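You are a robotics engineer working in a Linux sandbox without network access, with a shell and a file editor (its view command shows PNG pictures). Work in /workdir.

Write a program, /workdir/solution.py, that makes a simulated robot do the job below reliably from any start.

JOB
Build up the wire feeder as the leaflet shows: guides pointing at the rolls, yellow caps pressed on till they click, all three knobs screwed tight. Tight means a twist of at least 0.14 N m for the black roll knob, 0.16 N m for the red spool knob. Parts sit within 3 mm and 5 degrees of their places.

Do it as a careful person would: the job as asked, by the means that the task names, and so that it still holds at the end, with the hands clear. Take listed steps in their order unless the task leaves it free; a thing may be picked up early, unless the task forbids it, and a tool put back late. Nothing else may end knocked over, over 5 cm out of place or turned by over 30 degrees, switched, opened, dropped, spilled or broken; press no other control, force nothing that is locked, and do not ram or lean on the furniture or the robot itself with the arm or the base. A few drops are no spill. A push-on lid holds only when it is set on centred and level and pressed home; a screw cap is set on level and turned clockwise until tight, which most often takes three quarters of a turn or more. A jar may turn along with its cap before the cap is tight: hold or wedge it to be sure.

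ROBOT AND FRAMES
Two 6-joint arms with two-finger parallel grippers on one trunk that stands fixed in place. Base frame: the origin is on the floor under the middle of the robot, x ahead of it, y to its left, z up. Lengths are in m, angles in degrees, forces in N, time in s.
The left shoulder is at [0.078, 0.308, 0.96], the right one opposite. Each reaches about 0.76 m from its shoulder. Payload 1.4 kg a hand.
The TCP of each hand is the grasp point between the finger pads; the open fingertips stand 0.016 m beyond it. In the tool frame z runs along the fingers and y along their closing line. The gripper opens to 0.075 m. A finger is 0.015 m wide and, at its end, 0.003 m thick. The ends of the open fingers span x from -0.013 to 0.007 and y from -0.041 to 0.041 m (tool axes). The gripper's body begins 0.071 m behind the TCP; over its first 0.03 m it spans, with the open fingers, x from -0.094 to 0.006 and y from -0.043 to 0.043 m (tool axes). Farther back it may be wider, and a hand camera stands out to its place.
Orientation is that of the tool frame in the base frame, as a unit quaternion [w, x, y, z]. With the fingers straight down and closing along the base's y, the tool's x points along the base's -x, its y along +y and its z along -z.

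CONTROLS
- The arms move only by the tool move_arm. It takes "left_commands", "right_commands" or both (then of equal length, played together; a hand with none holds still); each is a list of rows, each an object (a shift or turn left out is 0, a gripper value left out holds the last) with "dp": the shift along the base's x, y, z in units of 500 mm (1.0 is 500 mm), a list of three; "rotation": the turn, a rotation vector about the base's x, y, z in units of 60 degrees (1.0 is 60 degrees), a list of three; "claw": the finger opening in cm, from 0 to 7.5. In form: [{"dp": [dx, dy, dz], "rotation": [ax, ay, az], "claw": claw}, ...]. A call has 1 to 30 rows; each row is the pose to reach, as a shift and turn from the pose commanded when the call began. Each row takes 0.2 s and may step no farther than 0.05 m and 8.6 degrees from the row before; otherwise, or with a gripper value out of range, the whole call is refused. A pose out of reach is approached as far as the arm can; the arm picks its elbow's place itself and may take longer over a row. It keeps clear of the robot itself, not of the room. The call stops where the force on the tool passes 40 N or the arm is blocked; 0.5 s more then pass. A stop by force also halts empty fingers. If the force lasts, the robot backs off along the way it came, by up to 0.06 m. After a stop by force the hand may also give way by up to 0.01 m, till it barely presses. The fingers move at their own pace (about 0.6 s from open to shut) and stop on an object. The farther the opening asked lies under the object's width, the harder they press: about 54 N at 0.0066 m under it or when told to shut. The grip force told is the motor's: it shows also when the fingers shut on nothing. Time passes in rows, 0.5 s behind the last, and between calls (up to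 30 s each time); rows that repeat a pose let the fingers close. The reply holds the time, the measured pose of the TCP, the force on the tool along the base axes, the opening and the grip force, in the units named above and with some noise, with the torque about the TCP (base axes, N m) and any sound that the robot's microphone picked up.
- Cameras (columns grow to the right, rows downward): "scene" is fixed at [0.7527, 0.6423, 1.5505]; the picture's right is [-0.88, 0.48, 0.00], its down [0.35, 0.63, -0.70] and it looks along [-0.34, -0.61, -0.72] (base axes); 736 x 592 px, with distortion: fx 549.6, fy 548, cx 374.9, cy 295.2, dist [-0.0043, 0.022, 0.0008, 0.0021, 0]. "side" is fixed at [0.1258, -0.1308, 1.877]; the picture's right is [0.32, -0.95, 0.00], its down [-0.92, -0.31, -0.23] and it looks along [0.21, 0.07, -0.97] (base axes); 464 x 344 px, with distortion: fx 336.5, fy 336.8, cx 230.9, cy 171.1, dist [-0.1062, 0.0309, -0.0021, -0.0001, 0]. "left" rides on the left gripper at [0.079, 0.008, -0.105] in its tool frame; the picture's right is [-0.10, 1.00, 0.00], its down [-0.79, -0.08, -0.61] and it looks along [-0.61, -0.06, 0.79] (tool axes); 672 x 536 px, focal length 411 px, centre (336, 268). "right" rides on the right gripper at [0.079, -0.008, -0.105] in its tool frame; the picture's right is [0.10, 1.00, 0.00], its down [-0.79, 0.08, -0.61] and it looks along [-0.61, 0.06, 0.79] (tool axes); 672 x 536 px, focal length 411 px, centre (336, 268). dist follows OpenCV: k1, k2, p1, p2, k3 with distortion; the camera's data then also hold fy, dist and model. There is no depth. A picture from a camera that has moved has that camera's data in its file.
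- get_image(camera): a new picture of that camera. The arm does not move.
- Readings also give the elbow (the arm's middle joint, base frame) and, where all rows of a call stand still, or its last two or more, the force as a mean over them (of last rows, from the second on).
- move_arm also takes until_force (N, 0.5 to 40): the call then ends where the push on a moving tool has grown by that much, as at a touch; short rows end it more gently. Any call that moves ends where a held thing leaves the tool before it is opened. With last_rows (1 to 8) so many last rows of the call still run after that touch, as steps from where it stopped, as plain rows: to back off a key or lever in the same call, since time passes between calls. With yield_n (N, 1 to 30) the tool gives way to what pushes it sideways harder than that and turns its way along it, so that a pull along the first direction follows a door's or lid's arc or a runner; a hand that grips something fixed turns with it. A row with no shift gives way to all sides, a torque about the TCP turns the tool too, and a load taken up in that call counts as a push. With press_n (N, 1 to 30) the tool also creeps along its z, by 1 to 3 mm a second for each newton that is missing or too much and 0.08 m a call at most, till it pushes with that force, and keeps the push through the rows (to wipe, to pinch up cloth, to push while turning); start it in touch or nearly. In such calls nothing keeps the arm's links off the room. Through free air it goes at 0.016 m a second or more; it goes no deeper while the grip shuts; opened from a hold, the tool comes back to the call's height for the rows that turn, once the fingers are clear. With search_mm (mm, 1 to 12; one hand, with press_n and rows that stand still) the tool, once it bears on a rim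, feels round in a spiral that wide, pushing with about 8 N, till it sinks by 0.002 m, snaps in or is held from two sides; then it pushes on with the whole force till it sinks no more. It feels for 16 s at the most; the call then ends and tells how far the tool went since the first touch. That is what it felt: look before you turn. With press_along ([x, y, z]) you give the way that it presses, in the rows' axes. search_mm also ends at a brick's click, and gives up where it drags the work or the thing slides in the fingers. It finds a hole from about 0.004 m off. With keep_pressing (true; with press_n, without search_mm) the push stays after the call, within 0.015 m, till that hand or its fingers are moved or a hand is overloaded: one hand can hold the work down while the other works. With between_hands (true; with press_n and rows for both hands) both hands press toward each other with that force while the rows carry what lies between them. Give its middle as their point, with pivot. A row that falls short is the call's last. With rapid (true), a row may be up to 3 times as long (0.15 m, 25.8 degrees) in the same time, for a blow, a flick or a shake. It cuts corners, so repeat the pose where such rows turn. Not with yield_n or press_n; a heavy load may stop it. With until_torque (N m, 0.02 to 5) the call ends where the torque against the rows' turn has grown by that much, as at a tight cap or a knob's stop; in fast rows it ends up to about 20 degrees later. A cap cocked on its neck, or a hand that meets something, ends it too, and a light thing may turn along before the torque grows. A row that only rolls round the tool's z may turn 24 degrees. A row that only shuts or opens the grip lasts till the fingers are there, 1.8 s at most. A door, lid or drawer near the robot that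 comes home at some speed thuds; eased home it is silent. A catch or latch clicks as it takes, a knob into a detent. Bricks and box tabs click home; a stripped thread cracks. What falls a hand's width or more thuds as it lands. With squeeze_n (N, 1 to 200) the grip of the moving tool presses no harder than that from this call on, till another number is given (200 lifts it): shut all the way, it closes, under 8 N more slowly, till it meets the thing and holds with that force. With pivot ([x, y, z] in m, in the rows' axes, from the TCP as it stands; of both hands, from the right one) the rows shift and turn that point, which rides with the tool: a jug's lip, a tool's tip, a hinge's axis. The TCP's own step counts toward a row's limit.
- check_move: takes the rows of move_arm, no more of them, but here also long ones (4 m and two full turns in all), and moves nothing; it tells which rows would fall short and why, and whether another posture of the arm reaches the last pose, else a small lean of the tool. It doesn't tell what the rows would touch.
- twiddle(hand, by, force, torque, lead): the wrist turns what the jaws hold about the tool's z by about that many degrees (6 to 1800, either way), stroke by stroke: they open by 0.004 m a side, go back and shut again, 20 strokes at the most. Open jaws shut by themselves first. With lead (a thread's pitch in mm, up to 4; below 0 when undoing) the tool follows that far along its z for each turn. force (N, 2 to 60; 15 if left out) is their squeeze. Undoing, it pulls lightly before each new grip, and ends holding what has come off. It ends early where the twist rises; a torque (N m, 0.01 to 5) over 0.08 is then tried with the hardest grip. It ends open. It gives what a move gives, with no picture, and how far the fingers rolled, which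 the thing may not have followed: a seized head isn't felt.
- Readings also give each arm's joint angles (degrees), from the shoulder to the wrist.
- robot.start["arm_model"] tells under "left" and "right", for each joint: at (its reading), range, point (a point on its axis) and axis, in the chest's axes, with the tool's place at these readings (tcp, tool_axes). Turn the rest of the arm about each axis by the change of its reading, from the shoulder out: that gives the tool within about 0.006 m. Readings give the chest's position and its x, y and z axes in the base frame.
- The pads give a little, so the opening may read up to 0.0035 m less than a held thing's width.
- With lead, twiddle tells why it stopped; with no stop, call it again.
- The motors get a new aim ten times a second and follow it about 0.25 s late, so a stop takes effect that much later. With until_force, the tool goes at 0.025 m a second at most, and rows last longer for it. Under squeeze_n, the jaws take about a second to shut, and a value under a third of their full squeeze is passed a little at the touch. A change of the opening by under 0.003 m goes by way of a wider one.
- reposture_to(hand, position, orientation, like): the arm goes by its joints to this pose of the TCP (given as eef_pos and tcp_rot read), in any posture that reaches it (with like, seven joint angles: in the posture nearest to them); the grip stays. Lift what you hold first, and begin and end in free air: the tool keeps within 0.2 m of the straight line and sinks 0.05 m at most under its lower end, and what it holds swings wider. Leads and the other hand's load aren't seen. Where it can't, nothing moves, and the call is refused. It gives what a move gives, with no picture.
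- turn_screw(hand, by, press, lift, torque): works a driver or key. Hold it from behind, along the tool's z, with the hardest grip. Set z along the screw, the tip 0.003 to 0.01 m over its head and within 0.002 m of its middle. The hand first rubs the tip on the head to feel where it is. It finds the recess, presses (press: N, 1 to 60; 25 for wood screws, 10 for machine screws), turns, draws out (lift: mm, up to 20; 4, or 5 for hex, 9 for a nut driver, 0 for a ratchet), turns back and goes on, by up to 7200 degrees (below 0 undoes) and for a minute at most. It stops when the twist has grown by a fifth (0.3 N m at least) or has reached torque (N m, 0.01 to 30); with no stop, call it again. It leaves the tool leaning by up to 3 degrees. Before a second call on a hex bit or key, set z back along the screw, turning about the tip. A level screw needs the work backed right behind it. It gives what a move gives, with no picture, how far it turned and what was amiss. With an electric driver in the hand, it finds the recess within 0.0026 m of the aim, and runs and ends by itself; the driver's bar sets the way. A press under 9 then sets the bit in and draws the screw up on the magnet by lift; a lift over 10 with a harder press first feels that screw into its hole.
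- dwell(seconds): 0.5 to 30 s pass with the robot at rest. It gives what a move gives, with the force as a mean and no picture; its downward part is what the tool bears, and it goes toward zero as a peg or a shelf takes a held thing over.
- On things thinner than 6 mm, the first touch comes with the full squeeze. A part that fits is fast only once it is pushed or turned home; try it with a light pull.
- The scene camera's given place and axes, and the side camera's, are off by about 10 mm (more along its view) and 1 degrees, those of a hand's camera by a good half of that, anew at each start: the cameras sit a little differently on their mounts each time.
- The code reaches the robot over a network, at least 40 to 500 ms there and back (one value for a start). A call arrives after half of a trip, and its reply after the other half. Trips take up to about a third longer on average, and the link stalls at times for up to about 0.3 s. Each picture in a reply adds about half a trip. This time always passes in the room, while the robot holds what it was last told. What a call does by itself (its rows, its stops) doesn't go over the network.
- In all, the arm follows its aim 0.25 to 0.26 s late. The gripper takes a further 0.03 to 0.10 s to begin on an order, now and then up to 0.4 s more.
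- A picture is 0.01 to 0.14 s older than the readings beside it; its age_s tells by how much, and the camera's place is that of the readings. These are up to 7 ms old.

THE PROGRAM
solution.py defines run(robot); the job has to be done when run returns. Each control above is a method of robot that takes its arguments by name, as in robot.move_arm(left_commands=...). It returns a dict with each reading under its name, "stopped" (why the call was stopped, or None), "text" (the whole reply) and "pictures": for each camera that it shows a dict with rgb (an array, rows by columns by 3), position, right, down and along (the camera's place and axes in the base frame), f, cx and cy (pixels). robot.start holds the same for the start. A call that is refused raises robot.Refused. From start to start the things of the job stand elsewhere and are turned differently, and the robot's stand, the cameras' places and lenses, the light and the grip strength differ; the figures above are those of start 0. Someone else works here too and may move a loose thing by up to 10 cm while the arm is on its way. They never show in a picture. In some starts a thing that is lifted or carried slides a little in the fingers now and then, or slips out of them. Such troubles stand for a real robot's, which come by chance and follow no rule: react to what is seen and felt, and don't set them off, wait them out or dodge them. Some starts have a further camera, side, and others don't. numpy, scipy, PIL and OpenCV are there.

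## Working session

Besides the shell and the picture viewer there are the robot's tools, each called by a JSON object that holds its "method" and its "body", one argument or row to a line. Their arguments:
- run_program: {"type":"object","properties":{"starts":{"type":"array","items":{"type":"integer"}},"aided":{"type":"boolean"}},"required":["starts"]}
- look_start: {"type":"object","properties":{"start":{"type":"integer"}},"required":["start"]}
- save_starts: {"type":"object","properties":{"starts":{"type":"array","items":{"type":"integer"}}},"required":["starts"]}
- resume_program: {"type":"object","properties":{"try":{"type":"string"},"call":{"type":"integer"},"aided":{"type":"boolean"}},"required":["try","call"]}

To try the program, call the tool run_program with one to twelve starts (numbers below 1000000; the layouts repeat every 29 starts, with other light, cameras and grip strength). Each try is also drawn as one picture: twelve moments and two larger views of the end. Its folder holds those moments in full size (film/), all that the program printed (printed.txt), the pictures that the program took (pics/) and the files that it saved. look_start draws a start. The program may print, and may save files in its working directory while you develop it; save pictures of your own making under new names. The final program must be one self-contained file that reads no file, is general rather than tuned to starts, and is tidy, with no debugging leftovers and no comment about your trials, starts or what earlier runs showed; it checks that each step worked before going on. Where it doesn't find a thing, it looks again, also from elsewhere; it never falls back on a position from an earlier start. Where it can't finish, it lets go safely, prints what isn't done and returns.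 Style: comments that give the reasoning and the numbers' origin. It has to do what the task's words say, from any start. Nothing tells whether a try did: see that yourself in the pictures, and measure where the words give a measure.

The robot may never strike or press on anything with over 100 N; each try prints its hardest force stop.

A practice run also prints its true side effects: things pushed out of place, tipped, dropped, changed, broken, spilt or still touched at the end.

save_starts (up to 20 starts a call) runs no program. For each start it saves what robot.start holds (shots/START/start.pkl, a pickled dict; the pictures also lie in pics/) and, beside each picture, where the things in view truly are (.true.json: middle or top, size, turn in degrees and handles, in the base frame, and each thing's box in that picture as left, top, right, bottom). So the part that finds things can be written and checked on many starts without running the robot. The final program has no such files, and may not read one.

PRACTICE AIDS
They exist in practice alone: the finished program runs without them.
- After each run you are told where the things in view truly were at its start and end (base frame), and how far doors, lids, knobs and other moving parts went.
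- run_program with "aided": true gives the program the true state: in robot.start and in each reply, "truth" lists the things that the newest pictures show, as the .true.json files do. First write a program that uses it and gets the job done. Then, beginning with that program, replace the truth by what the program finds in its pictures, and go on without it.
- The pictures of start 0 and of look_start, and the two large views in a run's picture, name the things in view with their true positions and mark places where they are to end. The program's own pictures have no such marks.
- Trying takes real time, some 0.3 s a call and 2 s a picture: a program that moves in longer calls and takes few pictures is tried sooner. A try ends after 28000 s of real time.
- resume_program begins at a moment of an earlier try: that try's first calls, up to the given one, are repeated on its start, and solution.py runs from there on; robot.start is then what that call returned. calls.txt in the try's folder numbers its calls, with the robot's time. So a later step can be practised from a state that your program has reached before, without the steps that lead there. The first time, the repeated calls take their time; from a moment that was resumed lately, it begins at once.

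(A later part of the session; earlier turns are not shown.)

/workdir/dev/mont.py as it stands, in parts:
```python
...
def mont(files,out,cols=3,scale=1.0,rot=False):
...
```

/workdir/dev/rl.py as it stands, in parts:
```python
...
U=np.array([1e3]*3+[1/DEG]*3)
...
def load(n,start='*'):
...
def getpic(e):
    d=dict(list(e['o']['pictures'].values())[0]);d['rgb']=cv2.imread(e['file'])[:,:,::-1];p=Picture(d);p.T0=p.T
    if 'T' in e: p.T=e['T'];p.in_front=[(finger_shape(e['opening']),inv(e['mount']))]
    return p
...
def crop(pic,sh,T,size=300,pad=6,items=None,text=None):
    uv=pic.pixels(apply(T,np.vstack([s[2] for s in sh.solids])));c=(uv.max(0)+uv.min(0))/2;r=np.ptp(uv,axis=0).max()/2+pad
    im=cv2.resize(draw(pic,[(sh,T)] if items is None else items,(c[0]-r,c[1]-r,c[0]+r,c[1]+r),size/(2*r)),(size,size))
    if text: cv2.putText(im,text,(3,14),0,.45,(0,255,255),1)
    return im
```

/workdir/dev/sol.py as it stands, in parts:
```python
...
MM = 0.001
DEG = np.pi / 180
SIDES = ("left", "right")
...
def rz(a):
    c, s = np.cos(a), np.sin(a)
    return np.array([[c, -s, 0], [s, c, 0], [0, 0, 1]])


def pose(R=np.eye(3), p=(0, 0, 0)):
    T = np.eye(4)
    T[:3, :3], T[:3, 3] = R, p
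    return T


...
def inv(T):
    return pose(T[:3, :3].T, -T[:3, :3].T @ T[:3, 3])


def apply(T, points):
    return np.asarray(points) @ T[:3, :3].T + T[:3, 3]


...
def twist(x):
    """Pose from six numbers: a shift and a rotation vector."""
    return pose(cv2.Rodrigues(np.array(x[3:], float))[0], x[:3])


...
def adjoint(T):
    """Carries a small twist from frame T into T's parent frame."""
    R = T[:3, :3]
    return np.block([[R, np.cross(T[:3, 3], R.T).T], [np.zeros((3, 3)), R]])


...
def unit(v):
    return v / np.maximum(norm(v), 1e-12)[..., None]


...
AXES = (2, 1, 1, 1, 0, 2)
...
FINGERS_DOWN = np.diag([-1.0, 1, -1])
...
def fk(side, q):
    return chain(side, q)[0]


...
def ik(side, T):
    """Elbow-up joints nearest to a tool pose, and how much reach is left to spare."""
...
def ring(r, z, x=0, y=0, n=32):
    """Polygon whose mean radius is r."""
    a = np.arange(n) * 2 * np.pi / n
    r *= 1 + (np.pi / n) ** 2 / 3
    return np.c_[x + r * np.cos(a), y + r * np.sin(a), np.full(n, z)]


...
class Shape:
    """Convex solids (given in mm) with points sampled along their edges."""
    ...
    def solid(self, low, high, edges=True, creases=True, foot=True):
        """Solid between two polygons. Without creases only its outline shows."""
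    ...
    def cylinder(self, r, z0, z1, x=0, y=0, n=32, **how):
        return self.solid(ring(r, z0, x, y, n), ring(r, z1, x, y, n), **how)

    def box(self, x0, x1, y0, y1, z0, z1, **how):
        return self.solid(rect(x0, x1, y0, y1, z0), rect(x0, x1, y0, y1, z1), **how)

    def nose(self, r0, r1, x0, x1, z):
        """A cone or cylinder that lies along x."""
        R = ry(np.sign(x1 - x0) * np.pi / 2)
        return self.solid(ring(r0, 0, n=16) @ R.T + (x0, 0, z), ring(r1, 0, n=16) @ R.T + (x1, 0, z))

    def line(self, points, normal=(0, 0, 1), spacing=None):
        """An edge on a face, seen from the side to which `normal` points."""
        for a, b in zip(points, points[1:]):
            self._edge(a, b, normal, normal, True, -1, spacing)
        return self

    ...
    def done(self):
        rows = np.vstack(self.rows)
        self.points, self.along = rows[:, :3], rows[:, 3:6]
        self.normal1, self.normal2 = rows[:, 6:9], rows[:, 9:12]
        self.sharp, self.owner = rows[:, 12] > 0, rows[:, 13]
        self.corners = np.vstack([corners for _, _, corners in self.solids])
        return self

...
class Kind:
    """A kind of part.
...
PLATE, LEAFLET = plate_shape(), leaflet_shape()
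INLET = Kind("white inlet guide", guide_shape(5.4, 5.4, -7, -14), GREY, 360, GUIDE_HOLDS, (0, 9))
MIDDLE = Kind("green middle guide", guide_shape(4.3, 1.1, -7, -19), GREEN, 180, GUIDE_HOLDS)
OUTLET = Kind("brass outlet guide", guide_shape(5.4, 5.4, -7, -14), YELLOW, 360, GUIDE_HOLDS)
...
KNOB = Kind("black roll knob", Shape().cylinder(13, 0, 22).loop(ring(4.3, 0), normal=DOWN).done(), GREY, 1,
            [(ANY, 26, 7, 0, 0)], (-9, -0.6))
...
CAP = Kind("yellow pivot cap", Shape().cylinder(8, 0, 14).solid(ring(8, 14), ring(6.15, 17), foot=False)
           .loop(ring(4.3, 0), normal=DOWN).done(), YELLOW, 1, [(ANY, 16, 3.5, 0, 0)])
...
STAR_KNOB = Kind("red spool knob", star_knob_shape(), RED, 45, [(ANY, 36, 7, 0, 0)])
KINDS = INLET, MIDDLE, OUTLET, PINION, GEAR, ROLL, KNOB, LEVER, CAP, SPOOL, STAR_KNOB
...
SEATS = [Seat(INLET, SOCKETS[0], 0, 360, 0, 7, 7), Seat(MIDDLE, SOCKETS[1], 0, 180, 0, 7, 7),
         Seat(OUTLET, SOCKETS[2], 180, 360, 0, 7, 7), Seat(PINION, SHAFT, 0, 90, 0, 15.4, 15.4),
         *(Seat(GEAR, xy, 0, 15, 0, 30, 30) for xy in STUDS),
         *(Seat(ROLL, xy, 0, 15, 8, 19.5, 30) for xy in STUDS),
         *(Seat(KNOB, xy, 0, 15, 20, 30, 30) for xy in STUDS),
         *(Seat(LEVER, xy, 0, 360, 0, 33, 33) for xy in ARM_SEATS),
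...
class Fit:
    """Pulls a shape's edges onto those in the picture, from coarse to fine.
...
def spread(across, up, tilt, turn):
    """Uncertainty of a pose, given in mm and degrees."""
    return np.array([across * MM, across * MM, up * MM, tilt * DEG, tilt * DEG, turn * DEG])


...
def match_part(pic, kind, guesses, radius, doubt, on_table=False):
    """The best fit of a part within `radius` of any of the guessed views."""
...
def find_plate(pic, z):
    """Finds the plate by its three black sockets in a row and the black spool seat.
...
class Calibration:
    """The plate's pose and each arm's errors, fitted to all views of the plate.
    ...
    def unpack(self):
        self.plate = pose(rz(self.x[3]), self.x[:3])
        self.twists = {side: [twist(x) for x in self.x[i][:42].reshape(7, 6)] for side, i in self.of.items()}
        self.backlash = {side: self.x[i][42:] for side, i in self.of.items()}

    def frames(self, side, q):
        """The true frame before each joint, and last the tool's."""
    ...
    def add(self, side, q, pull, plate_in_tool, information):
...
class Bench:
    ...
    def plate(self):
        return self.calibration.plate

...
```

```bash
cd /workdir/runs; for s in 9 14 22 17; do grep -v "settle\|fingers" 016_start$s/out.txt | cut -c1-220; done
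```

```text
10s c5 p0 plate 0.79 [0.5 -0.0 0.8] leaflet 0.99 242
38s c17 p6 calibrated left 5 [464.2 -56.0 775.6 -90.4]
touch 0 30 model 17.51 true 19.97 down [0.485, -0.005, 0.874] F [-17.7, -6.1, 21.5]
touch 0 45 model 16.35 true 19.14 down [0.692, -0.003, 0.722] F [-24.3, -9.3, 23.8]
touch 0 52 model 30.62 true 18.93 down [0.811, 0.001, 0.585] F [-15.4, -5.5, 13.8]
touch 0 60 model 40.97 true 27.31 down [0.856, -0.003, 0.516] F [-12.7, -6.2, 17.4]
touch 0 70 model 66.55 true 60.78 down [0.947, -0.001, 0.321] F [-13.9, -4.8, 18.4]
touch 0 82 model 96.29 true 102.42 down [0.999, -0.003, 0.032] F [-11.4, -5.0, 16.6]
touch 45 70 model 55.14 true 29.95 down [0.644, -0.69, 0.329] F [-7.6, -4.4, 7.5]
touch 90 82 model 48.62 true 43.52 down [0.022, -0.999, 0.023] F [-7.7, -0.9, 8.9]
touch 90 72 model 36.16 true 28.37 down [0.041, -0.979, 0.197] F [-8.4, -2.0, 10.1]
touch 90 62 model 22.33 true 15.03 down [0.032, -0.93, 0.366] F [-7.9, -2.2, 10.5]
touch 112 80 model 83.20 true 70.43 down [-0.36, -0.931, 0.067] F [-6.7, -4.0, 9.0]
touch -45 70 model 54.98 true 40.63 down [0.631, 0.706, 0.321] F [-9.7, -3.0, 11.7]
touch -90 72 model 38.06 true 32.69 down [-0.023, 0.98, 0.197] F [-7.8, -3.1, 10.0]
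fitted 0 real 264 cpu 16
10s c5 p0 plate 0.80 [0.5 0.0 0.8] leaflet 0.99 242
36s c17 p6 calibrated right 6 [572.6 0.7 776.0 -90.3]
78s c30 p12 !! move_arm stopped in row 18 (right hand): the arm was blocked; the commanded pose is now the measured one None 
Traceback (most recent call last):
  File "solution.py", line 1620, in run
    try:_run(r)
        ~~~~^^^
  File "solution.py", line 1563, in run
    Job(robot).work()
    ~~~~~~~~~~~~~~~^^
  File "solution.py", line 1664, in work
    drag(self,arm,part(kind,arm,kind is STAR_KNOB),off,pitch,roll,way,sink)
    ~~~~^^^^^^^^^^^^^^^^^^^^^^^^^^^^^^^^^^^^^^^^^^^^^^^^^^^^^^^^^^^^^^^^^^^
  File "solution.py", line 1636, in drag
    self.travel(arm,arm.towards(shift(z=25*MM)@T),0)
    ~~~~~~~~~~~^^^^^^^^^^^^^^^^^^^^^^^^^^^^^^^^^^^^^
  File "solution.py", line 1199, in travel
    raise Setback("the arm was stopped on its way")
<run_path>.Setback: the arm was stopped on its way

fitted 0 real 121 cpu 18
11s c5 p0 plate 0.83 [0.5 0.0 0.8] leaflet 0.98 242
44s c17 p6 calibrated left 6 [495.7 50.9 781.3 -89.8]
blue wire spool off -40 pitch 50 roll 90 sink 20 way (-40, 0) moved [0.1 1.0 0.0] yaw 0.0 tilt 0 seen 1 d [10.4 -1.4 1.4] [-0.4 1.8 -20.9] F [-8.6 -0.2 3.4] [7.1 0.7 -3.0]
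blue wire spool off -18 pitch 50 roll -90 sink 20 way (-40, 0) moved [-24.0 1.7 0.0] yaw 5.0 tilt 0 seen 1 d [4.5 -1.6 -5.3] [10.6 -3.2 -1.1] F [-7.8 -1.6 4.1] [8.6 -0.3 -2.4]
red pressure arm off 0 pitch 30 roll 90 sink 15 way (0, 50) moved [13.0 28.2 0.0] yaw 1.0 tilt 0 seen 1 d [7.9 -0.3 1.1] [12.8 -7.6 2.0] F [0.0 0.2 5.8] [6.7 -3.5 -0.2]
red pressure arm off 0 pitch 30 roll 90 sink 25 way (0, 50) moved [14.9 19.4 0.0] yaw -9.0 tilt 0 seen 1 d [11.3 2.3 1.0] [18.6 -11.7 2.2] F [-8.0 3.0 7.3] [5.3 -3.7 0.4]
fitted 0 real 242 cpu 18
11s c5 p0 plate 0.83 [0.5 -0.1 0.8] leaflet 0.96 242
38s c17 p6 calibrated right 6 [512.4 -100.5 781.2 -90.2]
grey drive gear off 0 pitch 35 roll 90 sink 12 way (-40, 0) moved [1.3 0.6 0.0] yaw 0.0 tilt 0 seen 1 d [3.8 1.1 0.9] [-0.9 2.6 -12.4] F [-4.1 -1.8 5.0] [7.1 2.3 -2.7]
grey drive gear off 0 pitch 35 roll -90 sink 20 way (-15, -50) moved [8.3 -15.6 0.0] yaw 2.0 tilt 0 seen 1 d [9.0 -0.5 0.4] [7.5 1.4 -7.9] F [-3.4 -2.3 5.3] [6.6 2.6 -1.6]
grey drive gear off 0 pitch 35 roll -90 sink 20 way (-15, -50) moved [9.1 -17.6 0.0] yaw 2.0 tilt 0 seen 1 d [9.4 -1.3 0.3] [10.2 3.1 -4.2] F [-4.6 -0.7 5.5] [5.8 1.6 -1.1]
fitted 0 real 196 cpu 17
```

```bash
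cd /workdir/dev; cat > t.py <<'E'
from rl import *
L,P=load(16,14)
es=[e for e in L if e['kind']=='move_arm'];e=es[-1]
print(e['o']['text'][400:1500])
s=[x for x in L if x.get('tag')=='sent'];c0=s[-2]['cmd'];T0=fk('right',c0)
for r in e['kw']['right_commands'][8:]:
    T=pose(twist(np.r_[0,0,0,np.array(r['rotation'])*60*DEG])[:3,:3]@T0[:3,:3],T0[:3,3]+np.array(r['dp'])*.5);q,sp=ik('right',T);print(q/DEG,round(sp*1e3,1),T[:3,3]*1e3)
print(s[-1]['q']/DEG,s[-1]['tool'][:3,3]*1e3)
print([(x['part'],x['P'][:3,3]*1e3) for x in L if x.get('tag')=='seen' and 'spool knob' in x['part']])
E
python t.py
```

```text
311, 0.667, 0.619, 0.275]
right_wrist_force: [4.4, -1.5, -1.6]
right_mean force: [0.95, -0.36, 0.11]
right_torque: [-0.01, -0.02, 0.02]
right_gripper_width: 0.0
right_gripper_force: 40.3
right_joint angles: [-11.2, 91.8, 0.0, 21.6, 17.7, 85.9, 84.9]
right_elbow: [0.338, -0.355, 0.9518]
right joints allow a turn about the tool's z of: [30.0, 0.0]
chest position: [0.0001, -0.0, 0.9599]
chest axes: [[1.0, 0.0, 0.0], [0.0, 1.0, 0.0], [0.0, 0.0, 1.0]]
stops so far: 1
stopped in row 18 (right hand): the arm was blocked; the commanded pose is now the measured one
[-21.94  61.84 -43.52 -58.19   3.19 -53.34] 20.9 [ 667.15 -496.66  864.97]
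[-19.74  67.53 -48.22 -61.33   3.53 -59.87] 15.3 [ 695.34 -476.8   845.26]
[-17.54  73.21 -52.93 -64.48   3.87 -66.4 ] 10.6 [ 720.14 -454.72  825.31]
[-15.34  78.88 -57.63 -67.62   4.21 -72.93] 6.8 [ 741.27 -430.75  805.32]
[-13.14  84.55 -62.33 -70.76   4.56 -79.45] 3.8 [ 758.47 -405.23  785.49]
[-11.82  87.95 -65.15 -72.65   4.76 -83.37] 2.4 [ 766.83 -389.34  773.74]
[-11.16  89.65 -66.57 -73.59   4.86 -85.33] 1.8 [ 770.45 -381.26  767.93]
[-10.94  90.21 -67.04 -73.91   4.9  -85.98] 1.7 [ 771.57 -378.55  766.  ]
[-10.94  90.21 -67.04 -73.91   4.9  -85.98] 1.7 [ 771.57 -378.55  766.  ]
[-10.94  90.21 -67.04 -73.91   4.9  -85.98] 1.7 [ 771.57 -378.55  766.  ]
[-11.27  93.58 -71.53 -70.82   4.1  -84.91] [ 775.75 -391.72  761.42]
[('red spool knob', array([ 794.24, -390.12,  733.45])), ('red spool knob', array([ 796.77, -388.  ,  731.65])), ('red spool knob', array([ 796.76, -390.01,  733.83]))]
```

```bash
cd /workdir/dev; cat > views.py <<'E'
from rl import *
import sys
K={k.name:k for k in KINDS}
def getviews(run,st):
    L,P=load(run,st);V=[];
    for n,e in enumerate(P):
        if 'T' not in e: continue
        pic=getpic(e);plate=e['plate']
        if e['load']: pic.in_front.append((K[e['load']].shape,inv(e['mount'])@e['held']))
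        pic.in_front+=[(s.kind.shape,inv(pic.T)@plate@pose(rz(s.turn*DEG),np.r_[s.xy,s.foot]*MM)) for s in SEATS[:e['fitted']]]
        fit=Fit(pic,PLATE,inv(pic.T)@plate,spread(5,5,1,1),(6,3,1.5,.8))
        if fit.score<.7 and n<19 and fit.count>300: fit=find_plate(pic,plate[2,3])
        if fit is None or fit.score<.7 or fit.count<200: continue
        fit=Fit(pic,PLATE,fit.view,spread(5,5,2,2),(2,1.2,.8,.7))
        V.append((n,e['side'],e['q'],np.tanh((e['cmd']-e['q'])/(.3*DEG)),e['mount']@fit.view,fit.information))
    return V,P[1]['plate'],L[0]['o']
if __name__=='__main__':
    pickle.dump({st:getviews(15,st) for st in(1,6,9,11)},open('views15.pkl','wb'))
E
python views.py
cat > t.py <<'E'
from rl import *
D=pickle.load(open('views15.pkl','rb'))
TRUE={1:(.4495,-.05),9:(.4495,-.05),6:(.4495,.1),11:(.4495,.05)}
for st,(V,p0,o) in D.items():
  for mode in('wide','fixed'):
    c=Calibration();c.x[:4]=*TRUE[st],.782,-np.pi/2
    for s in SIDES:
        for j in range(6): c.spread[c.of[s].start+6*j+3+AXES[j]]=5*DEG
    if mode=='fixed': c.spread[:4]=1e-7
    c.unpack()
    for v in V[:-1]:
        A=adjoint(v[4]);c.views.append((*v[1:5],np.linalg.inv(A@np.linalg.inv(v[5]+np.eye(6))@A.T+np.diag(c.UNMODELLED**2))))
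    c.add(*V[-1][1:]);c.add(*V[-1][1:])
    print(st,mode,len(V),c.x[:4]*U[:4])
    for s in SIDES:
        x=c.x[c.of[s]][:42].reshape(7,6);y=1 if s=='left' else -1
        qs=[ik(s,pose(FINGERS_DOWN,p))[0] for p in((.28,.3*y,1.0),(.45,.2*y,.8))]
        print('   ',s,sum(v[1]==s for v in V),x[range(6),np.add(AXES,3)]/DEG,'base',x[0]*U,*[(c.frames(s,q)[-1]-fk(s,q))[:3,3]*1e3 for q in qs])
E
python t.py
```

```text
1 wide 62 [441.31 -45.88 782.09 -89.44]
    left 17 [0.13 0.87 0.15 2.24 0.51 1.46] base [ 0.19  0.66 -0.02  0.48 -0.63  0.13] [-10.95   2.06   3.87] [-10.99   7.46   2.26]
    right 45 [0.31 1.35 0.25 0.91 0.81 0.44] base [ 1.21  0.02 -0.52 -0.43 -1.12  0.31] [-5.4   3.55  3.14] [-7.43  0.89  1.8 ]
1 fixed 62 [449.5 -50.  782.  -90. ]
    left 17 [-0.41  0.87  0.16  2.23  0.5   1.44] base [11.39  0.31 -0.01  0.48 -0.63 -0.41] [ 0.6  -0.19  3.77] [-0.38  3.58  2.12]
    right 45 [-0.25  1.35  0.25  0.92  0.81  0.45] base [ 6.83 -0.37 -0.61 -0.43 -1.12 -0.25] [0.32 1.03 3.05] [-0.75 -3.26  1.7 ]
6 wide 32 [447.82 100.14 782.4  -90.22]
    left 23 [-0.79  0.44 -0.23  0.1   1.56 -1.03] base [ 0.17  0.28 -1.11  0.06 -0.26 -0.79] [-0.16  1.9   2.26] [-0.86  0.21  1.4 ]
    right 9 [-0.22  0.33  0.46  0.25  0.42 -3.23] base [ 0.21 -0.3   0.87 -0.46 -0.65 -0.22] [-3.98  2.4   2.85] [-3.43 -1.09  3.18]
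6 fixed 32 [449.5 100.  782.  -90. ]
    left 23 [-0.57  0.43 -0.21  0.09  1.56 -1.02] base [ 1.06 -1.3  -1.42  0.06 -0.26 -0.57] [0.76 1.14 1.84] [0.44 0.09 1.  ]
    right 9 [-0.01  0.32  0.48  0.23  0.42 -3.22] base [ 3.24 -1.85  0.66 -0.46 -0.65 -0.01] [-0.86  1.55  2.46] [-0.7  -1.33  2.78]
9 wide 58 [456.71 -59.47 781.25 -91.16]
    left 31 [-1.1   0.57 -0.35 -3.44 -1.3   1.54] base [ 0.13  1.02  2.16  0.39 -0.17 -1.1 ] [14.18 -6.31  2.98] [ 10.86 -10.94   1.59]
    right 27 [-1.53  0.67 -0.42 -0.39  1.43  1.26] base [ 0.26 -1.3  -2.84 -0.36 -0.5  -1.53] [ 1.68 -4.36  1.42] [  3.82 -10.36   0.3 ]
9 fixed 58 [449.5 -50.  782.  -90. ]
    left 31 [ 0.04  0.55 -0.35 -3.42 -1.29  1.56] base [-13.72   2.35   2.68   0.39  -0.16   0.04] [-0.05 -0.52  3.71] [-1.25 -1.73  2.39]
    right 27 [-0.37  0.67 -0.42 -0.39  1.43  1.26] base [-1.91  0.15 -2.2  -0.36 -0.5  -0.37] [-0.5   1.61  2.17] [-0.31 -0.91  1.06]
11 wide 36 [454.61  63.35 784.6  -88.3 ]
    left 21 [ 1.26  0.73 -0.87  1.36  1.4  -1.9 ] base [ 0.44 -1.36 -1.12  0.2  -0.51  1.26] [-3.01  9.74  5.16] [ 1.46 15.26  3.7 ]
    right 15 [ 1.78  1.04 -1.09 -3.25 -0.5  -5.35] base [-0.78  0.58  1.1  -0.27 -0.77  1.78] [14.45  9.5   5.01] [12.11 16.01  4.2 ]
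11 fixed 36 [449.5  50.  782.  -90. ]
    left 21 [-0.44  0.72 -0.81  1.32  1.4  -1.9 ] base [ 2.36 -3.08 -3.13  0.19 -0.51 -0.44] [-0.73  1.64  2.56] [0.78 2.02 1.09]
    right 15 [ 0.09  1.05 -1.09 -3.26 -0.5  -5.37] base [-16.01  -0.77  -1.15  -0.28  -0.76   0.09] [-1.02  1.32  2.44] [-0.36  2.78  1.63]
```

```bash
cd /workdir/dev; cat plot.py; cat > pk.py <<'E'
from rl import *
import sys
im=np.full((440,1320,3),255,np.uint8);cols=[(255,0,0),(0,150,0),(0,0,255),(200,0,200),(0,160,200),(0,0,0)];A=[]
for k,d in enumerate(sorted(glob.glob(f'../runs/{int(sys.argv[1]):03d}_start*'))):
    L=pickle.load(open(d+'/log.pkl','rb'));S=[]
    for e in L:
        if e.get('tag')=='sent':S.append(e)
        if e.get('tag')=='where' and e['what']=='peck':
            a,b=S[-2:];j=lambda s:s['q']-.1*DEG*np.tanh((s['cmd']-s['q'])/(.3*DEG))
            want=(b['cmd']-j(a))/DEG;got=(j(b)-j(a))/DEG;A.append(np.r_[want,got,e['e'][2]])
            for n in range(3): cv2.circle(im,(int(220+440*n+want[3+n]*110),int(220-got[3+n]*110)),3,cols[k%6],-1 if e['e'][2]>-2.5 else 1)
for n in range(3):
    cv2.line(im,(440*n,440),(440*n+440,0),(180,180,180));cv2.line(im,(440*n+220,0),(440*n+220,440),(180,180,180))
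    for t in(-1,1):cv2.line(im,(440*n+220+110*t,215),(440*n+220+110*t,225),(0,0,0))
cv2.line(im,(0,220),(1320,220),(180,180,180));cv2.imwrite('../v/a.png',im);A=np.array(A);print(len(A),(A[:,9:12]-A[:,3:6]).mean(0),(A[:,9:12]-A[:,3:6]).std(0))
E
python pk.py 15
```

```text
import numpy as np,cv2
def plot(panels,out,w=900,h=170):
    ims=[]
    for name,series in panels:
        im=np.full((h,w,3),255,np.uint8);lo=min(np.min(s) for s in series);hi=max(np.max(s) for s in series)+1e-9
        if lo<0<hi: y=int(h-8-(0-lo)/(hi-lo)*(h-16));cv2.line(im,(0,y),(w,y),(200,200,200))
        for s,c in zip(series,[(200,0,0),(0,0,220),(0,150,0),(0,0,0)]):
            p=np.c_[np.linspace(5,w-5,len(s)),h-8-(np.array(s)-lo)/(hi-lo)*(h-16)].astype(np.int32);cv2.polylines(im,[p],False,c,1,cv2.LINE_AA)
            for x in p:cv2.circle(im,tuple(x.tolist()),1,c,-1)
        cv2.putText(im,f'{name} [{lo:.2f},{hi:.2f}]',(5,14),0,.45,(0,0,0));im[-1]=0;ims.append(im)
    cv2.imwrite(out,np.vstack(ims))
107 [-0.18 -0.    0.  ] [0.35 0.18 0.08]
```

View /workdir/v/a.png

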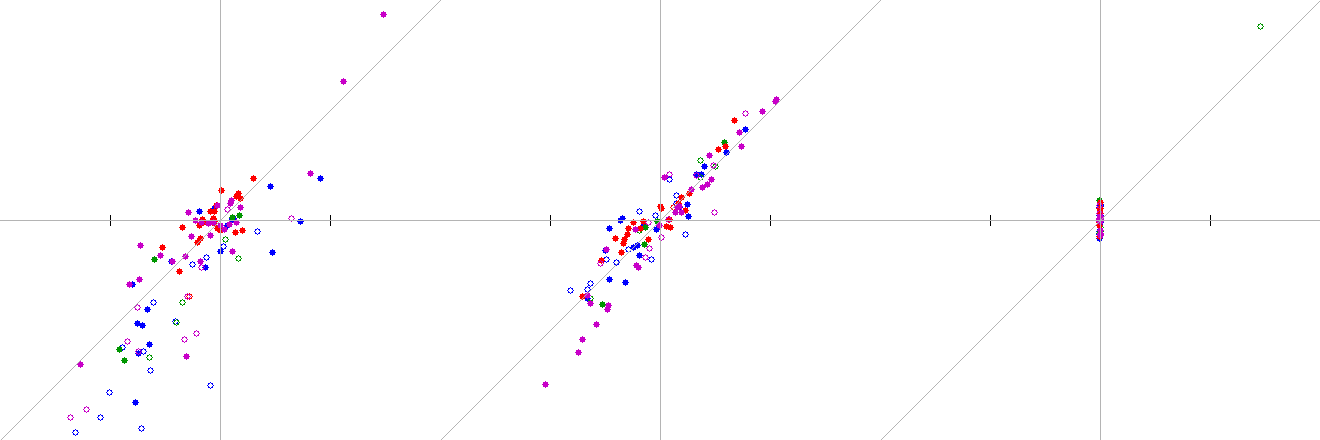

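```bash
cd /workdir/dev; cat > bias.py <<'E'
from rl import *
import sys
K={k.name:k for k in KINDS}
def samples(runs):
  out=[]
  for d in sorted(d for r in runs for d in glob.glob(f'../runs/{r:03d}_start*')):
    st=d.split('start')[-1];L,P=load(d.split('/')[-1][:3],st);last={};pe=None
    for e in L:
        if e['kind']=='get_image' and e.get('load'): pe=e
        if e.get('tag')=='sent': tool=e['tool']
        if e.get('tag')=='where' and e['what'] in('slide','pressed','cap') and e['t']:
            truez=e['t']['foot_top_z'][0]-.782+pe['plate'][2,3]
            H=e['H'].copy();H[:3,3]=apply(inv(tool),np.r_[e['T'][:2,3],truez])
            last[e['part'],round(e['T'][1,3],3)]=(e['part'],st,pe,inv(pe['mount'])@H)
    out+=last.values()
  return out
def bias(S,name,kind):
    o=[]
    for n,st,pe,V in S:
        if n==name:
            f=match_part(getpic(pe),kind,[V],2*MM,spread(2.5,2.5,.7,2));ray=unit(V[:3,3]);d=(f.view-V)[:3,3]*1e3;o.append((d@ray,d@np.cross((1,0,0),ray),f.score))
    return np.array(o)
E
cat > t.py <<'E'
from bias import *; from mont import mont
S=samples([15]);mk=lambda s:Kind('x',s,0,1,[])
for r,h in((13,22),(12.7,22),(12.5,22),(12.7,21.5),(12.6,21)): print('knob',r,h,bias(S,KNOB.name,mk(Shape().cylinder(r,0,h).done())).T.ravel())
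for r,a,b,t in((8,14,17,6.15),(7.8,14,17,6.15),(8,13,16,6),(7.8,13,16,6),(7.8,13.5,16.5,6),(7.7,14,16,6)): print('cap',r,a,b,t,bias(S,CAP.name,mk(Shape().cylinder(r,0,a).solid(ring(r,a),ring(t,b),foot=False).done())).T.ravel())
print('star',bias(S,STAR_KNOB.name,STAR_KNOB).T.ravel())
for w,z0,z1 in((6.75,.2,31.7),(6.9,0,31.9),(7,0,32)):
  for k,back in((INLET,(5.4,5.4,-7,-14)),(MIDDLE,(4.3,1.1,-7,-19)),(OUTLET,(5.4,5.4,-7,-14))):
    b=bias(S,k.name,mk(Shape().box(-w,w,-w,w,z0,z1).nose(4.3,1.1,7,19,14).nose(*back,14).done()));print(k.name,w,b[:,0],b[:,2].mean().round(2))
mont([crop(getpic(pe),K[n].shape,V,330,12) for n,st,pe,V in S if n in(KNOB.name,CAP.name,STAR_KNOB.name)]+[crop(getpic(pe),K[n].shape,V,330,12) for n,st,pe,V in S if n==INLET.name][:2],'../v/a.png',4)
E
python t.py
```

```text
knob 13 22 [2.99 3.4  2.62 0.58 0.74 0.02 0.67 0.75 0.69]
knob 12.7 22 [0.99 1.59 0.66 0.68 0.9  0.19 0.69 0.71 0.7 ]
knob 12.5 22 [-0.25  0.61 -0.42  0.74  0.99  0.27  0.66  0.72  0.63]
knob 12.7 21.5 [-0.27  0.29 -0.64  0.55  0.72  0.02  0.7   0.7   0.71]
knob 12.6 21 [-2.18 -1.53 -2.56  0.45  0.59 -0.11  0.69  0.71  0.71]
cap 8 14 17 6.15 [2.53 3.32 0.49 0.94 0.74 0.68]
cap 7.8 14 17 6.15 [1.81 2.5  0.63 1.05 0.73 0.67]
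cap 8 13 16 6 [-1.83 -1.43  0.2   0.61  0.7   0.67]
cap 7.8 13 16 6 [-2.66 -2.37  0.34  0.73  0.7   0.68]
cap 7.8 13.5 16.5 6 [-0.78 -0.18  0.46  0.88  0.73  0.69]
cap 7.7 14 16 6 [-3.38 -2.83  0.4   0.8   0.7   0.75]
star [ 2.01 -1.7   0.83]
white inlet guide 6.75 [-1.08 -1.65  0.01 -1.48] 0.74
green middle guide 6.75 [-0.65  0.26 -1.25] 0.81
brass outlet guide 6.75 [-0.88 -0.14 -0.63] 0.72
white inlet guide 6.9 [-0.5  -0.61  1.73  0.2 ] 0.75
green middle guide 6.9 [1.04 1.65 0.64] 0.79
brass outlet guide 6.9 [1.12 1.04 1.16] 0.74
white inlet guide 7 [ 0.08 -0.11  2.62  1.25] 0.74
green middle guide 7 [1.89 2.37 1.2 ] 0.77
brass outlet guide 7 [2.36 2.06 1.84] 0.74
```

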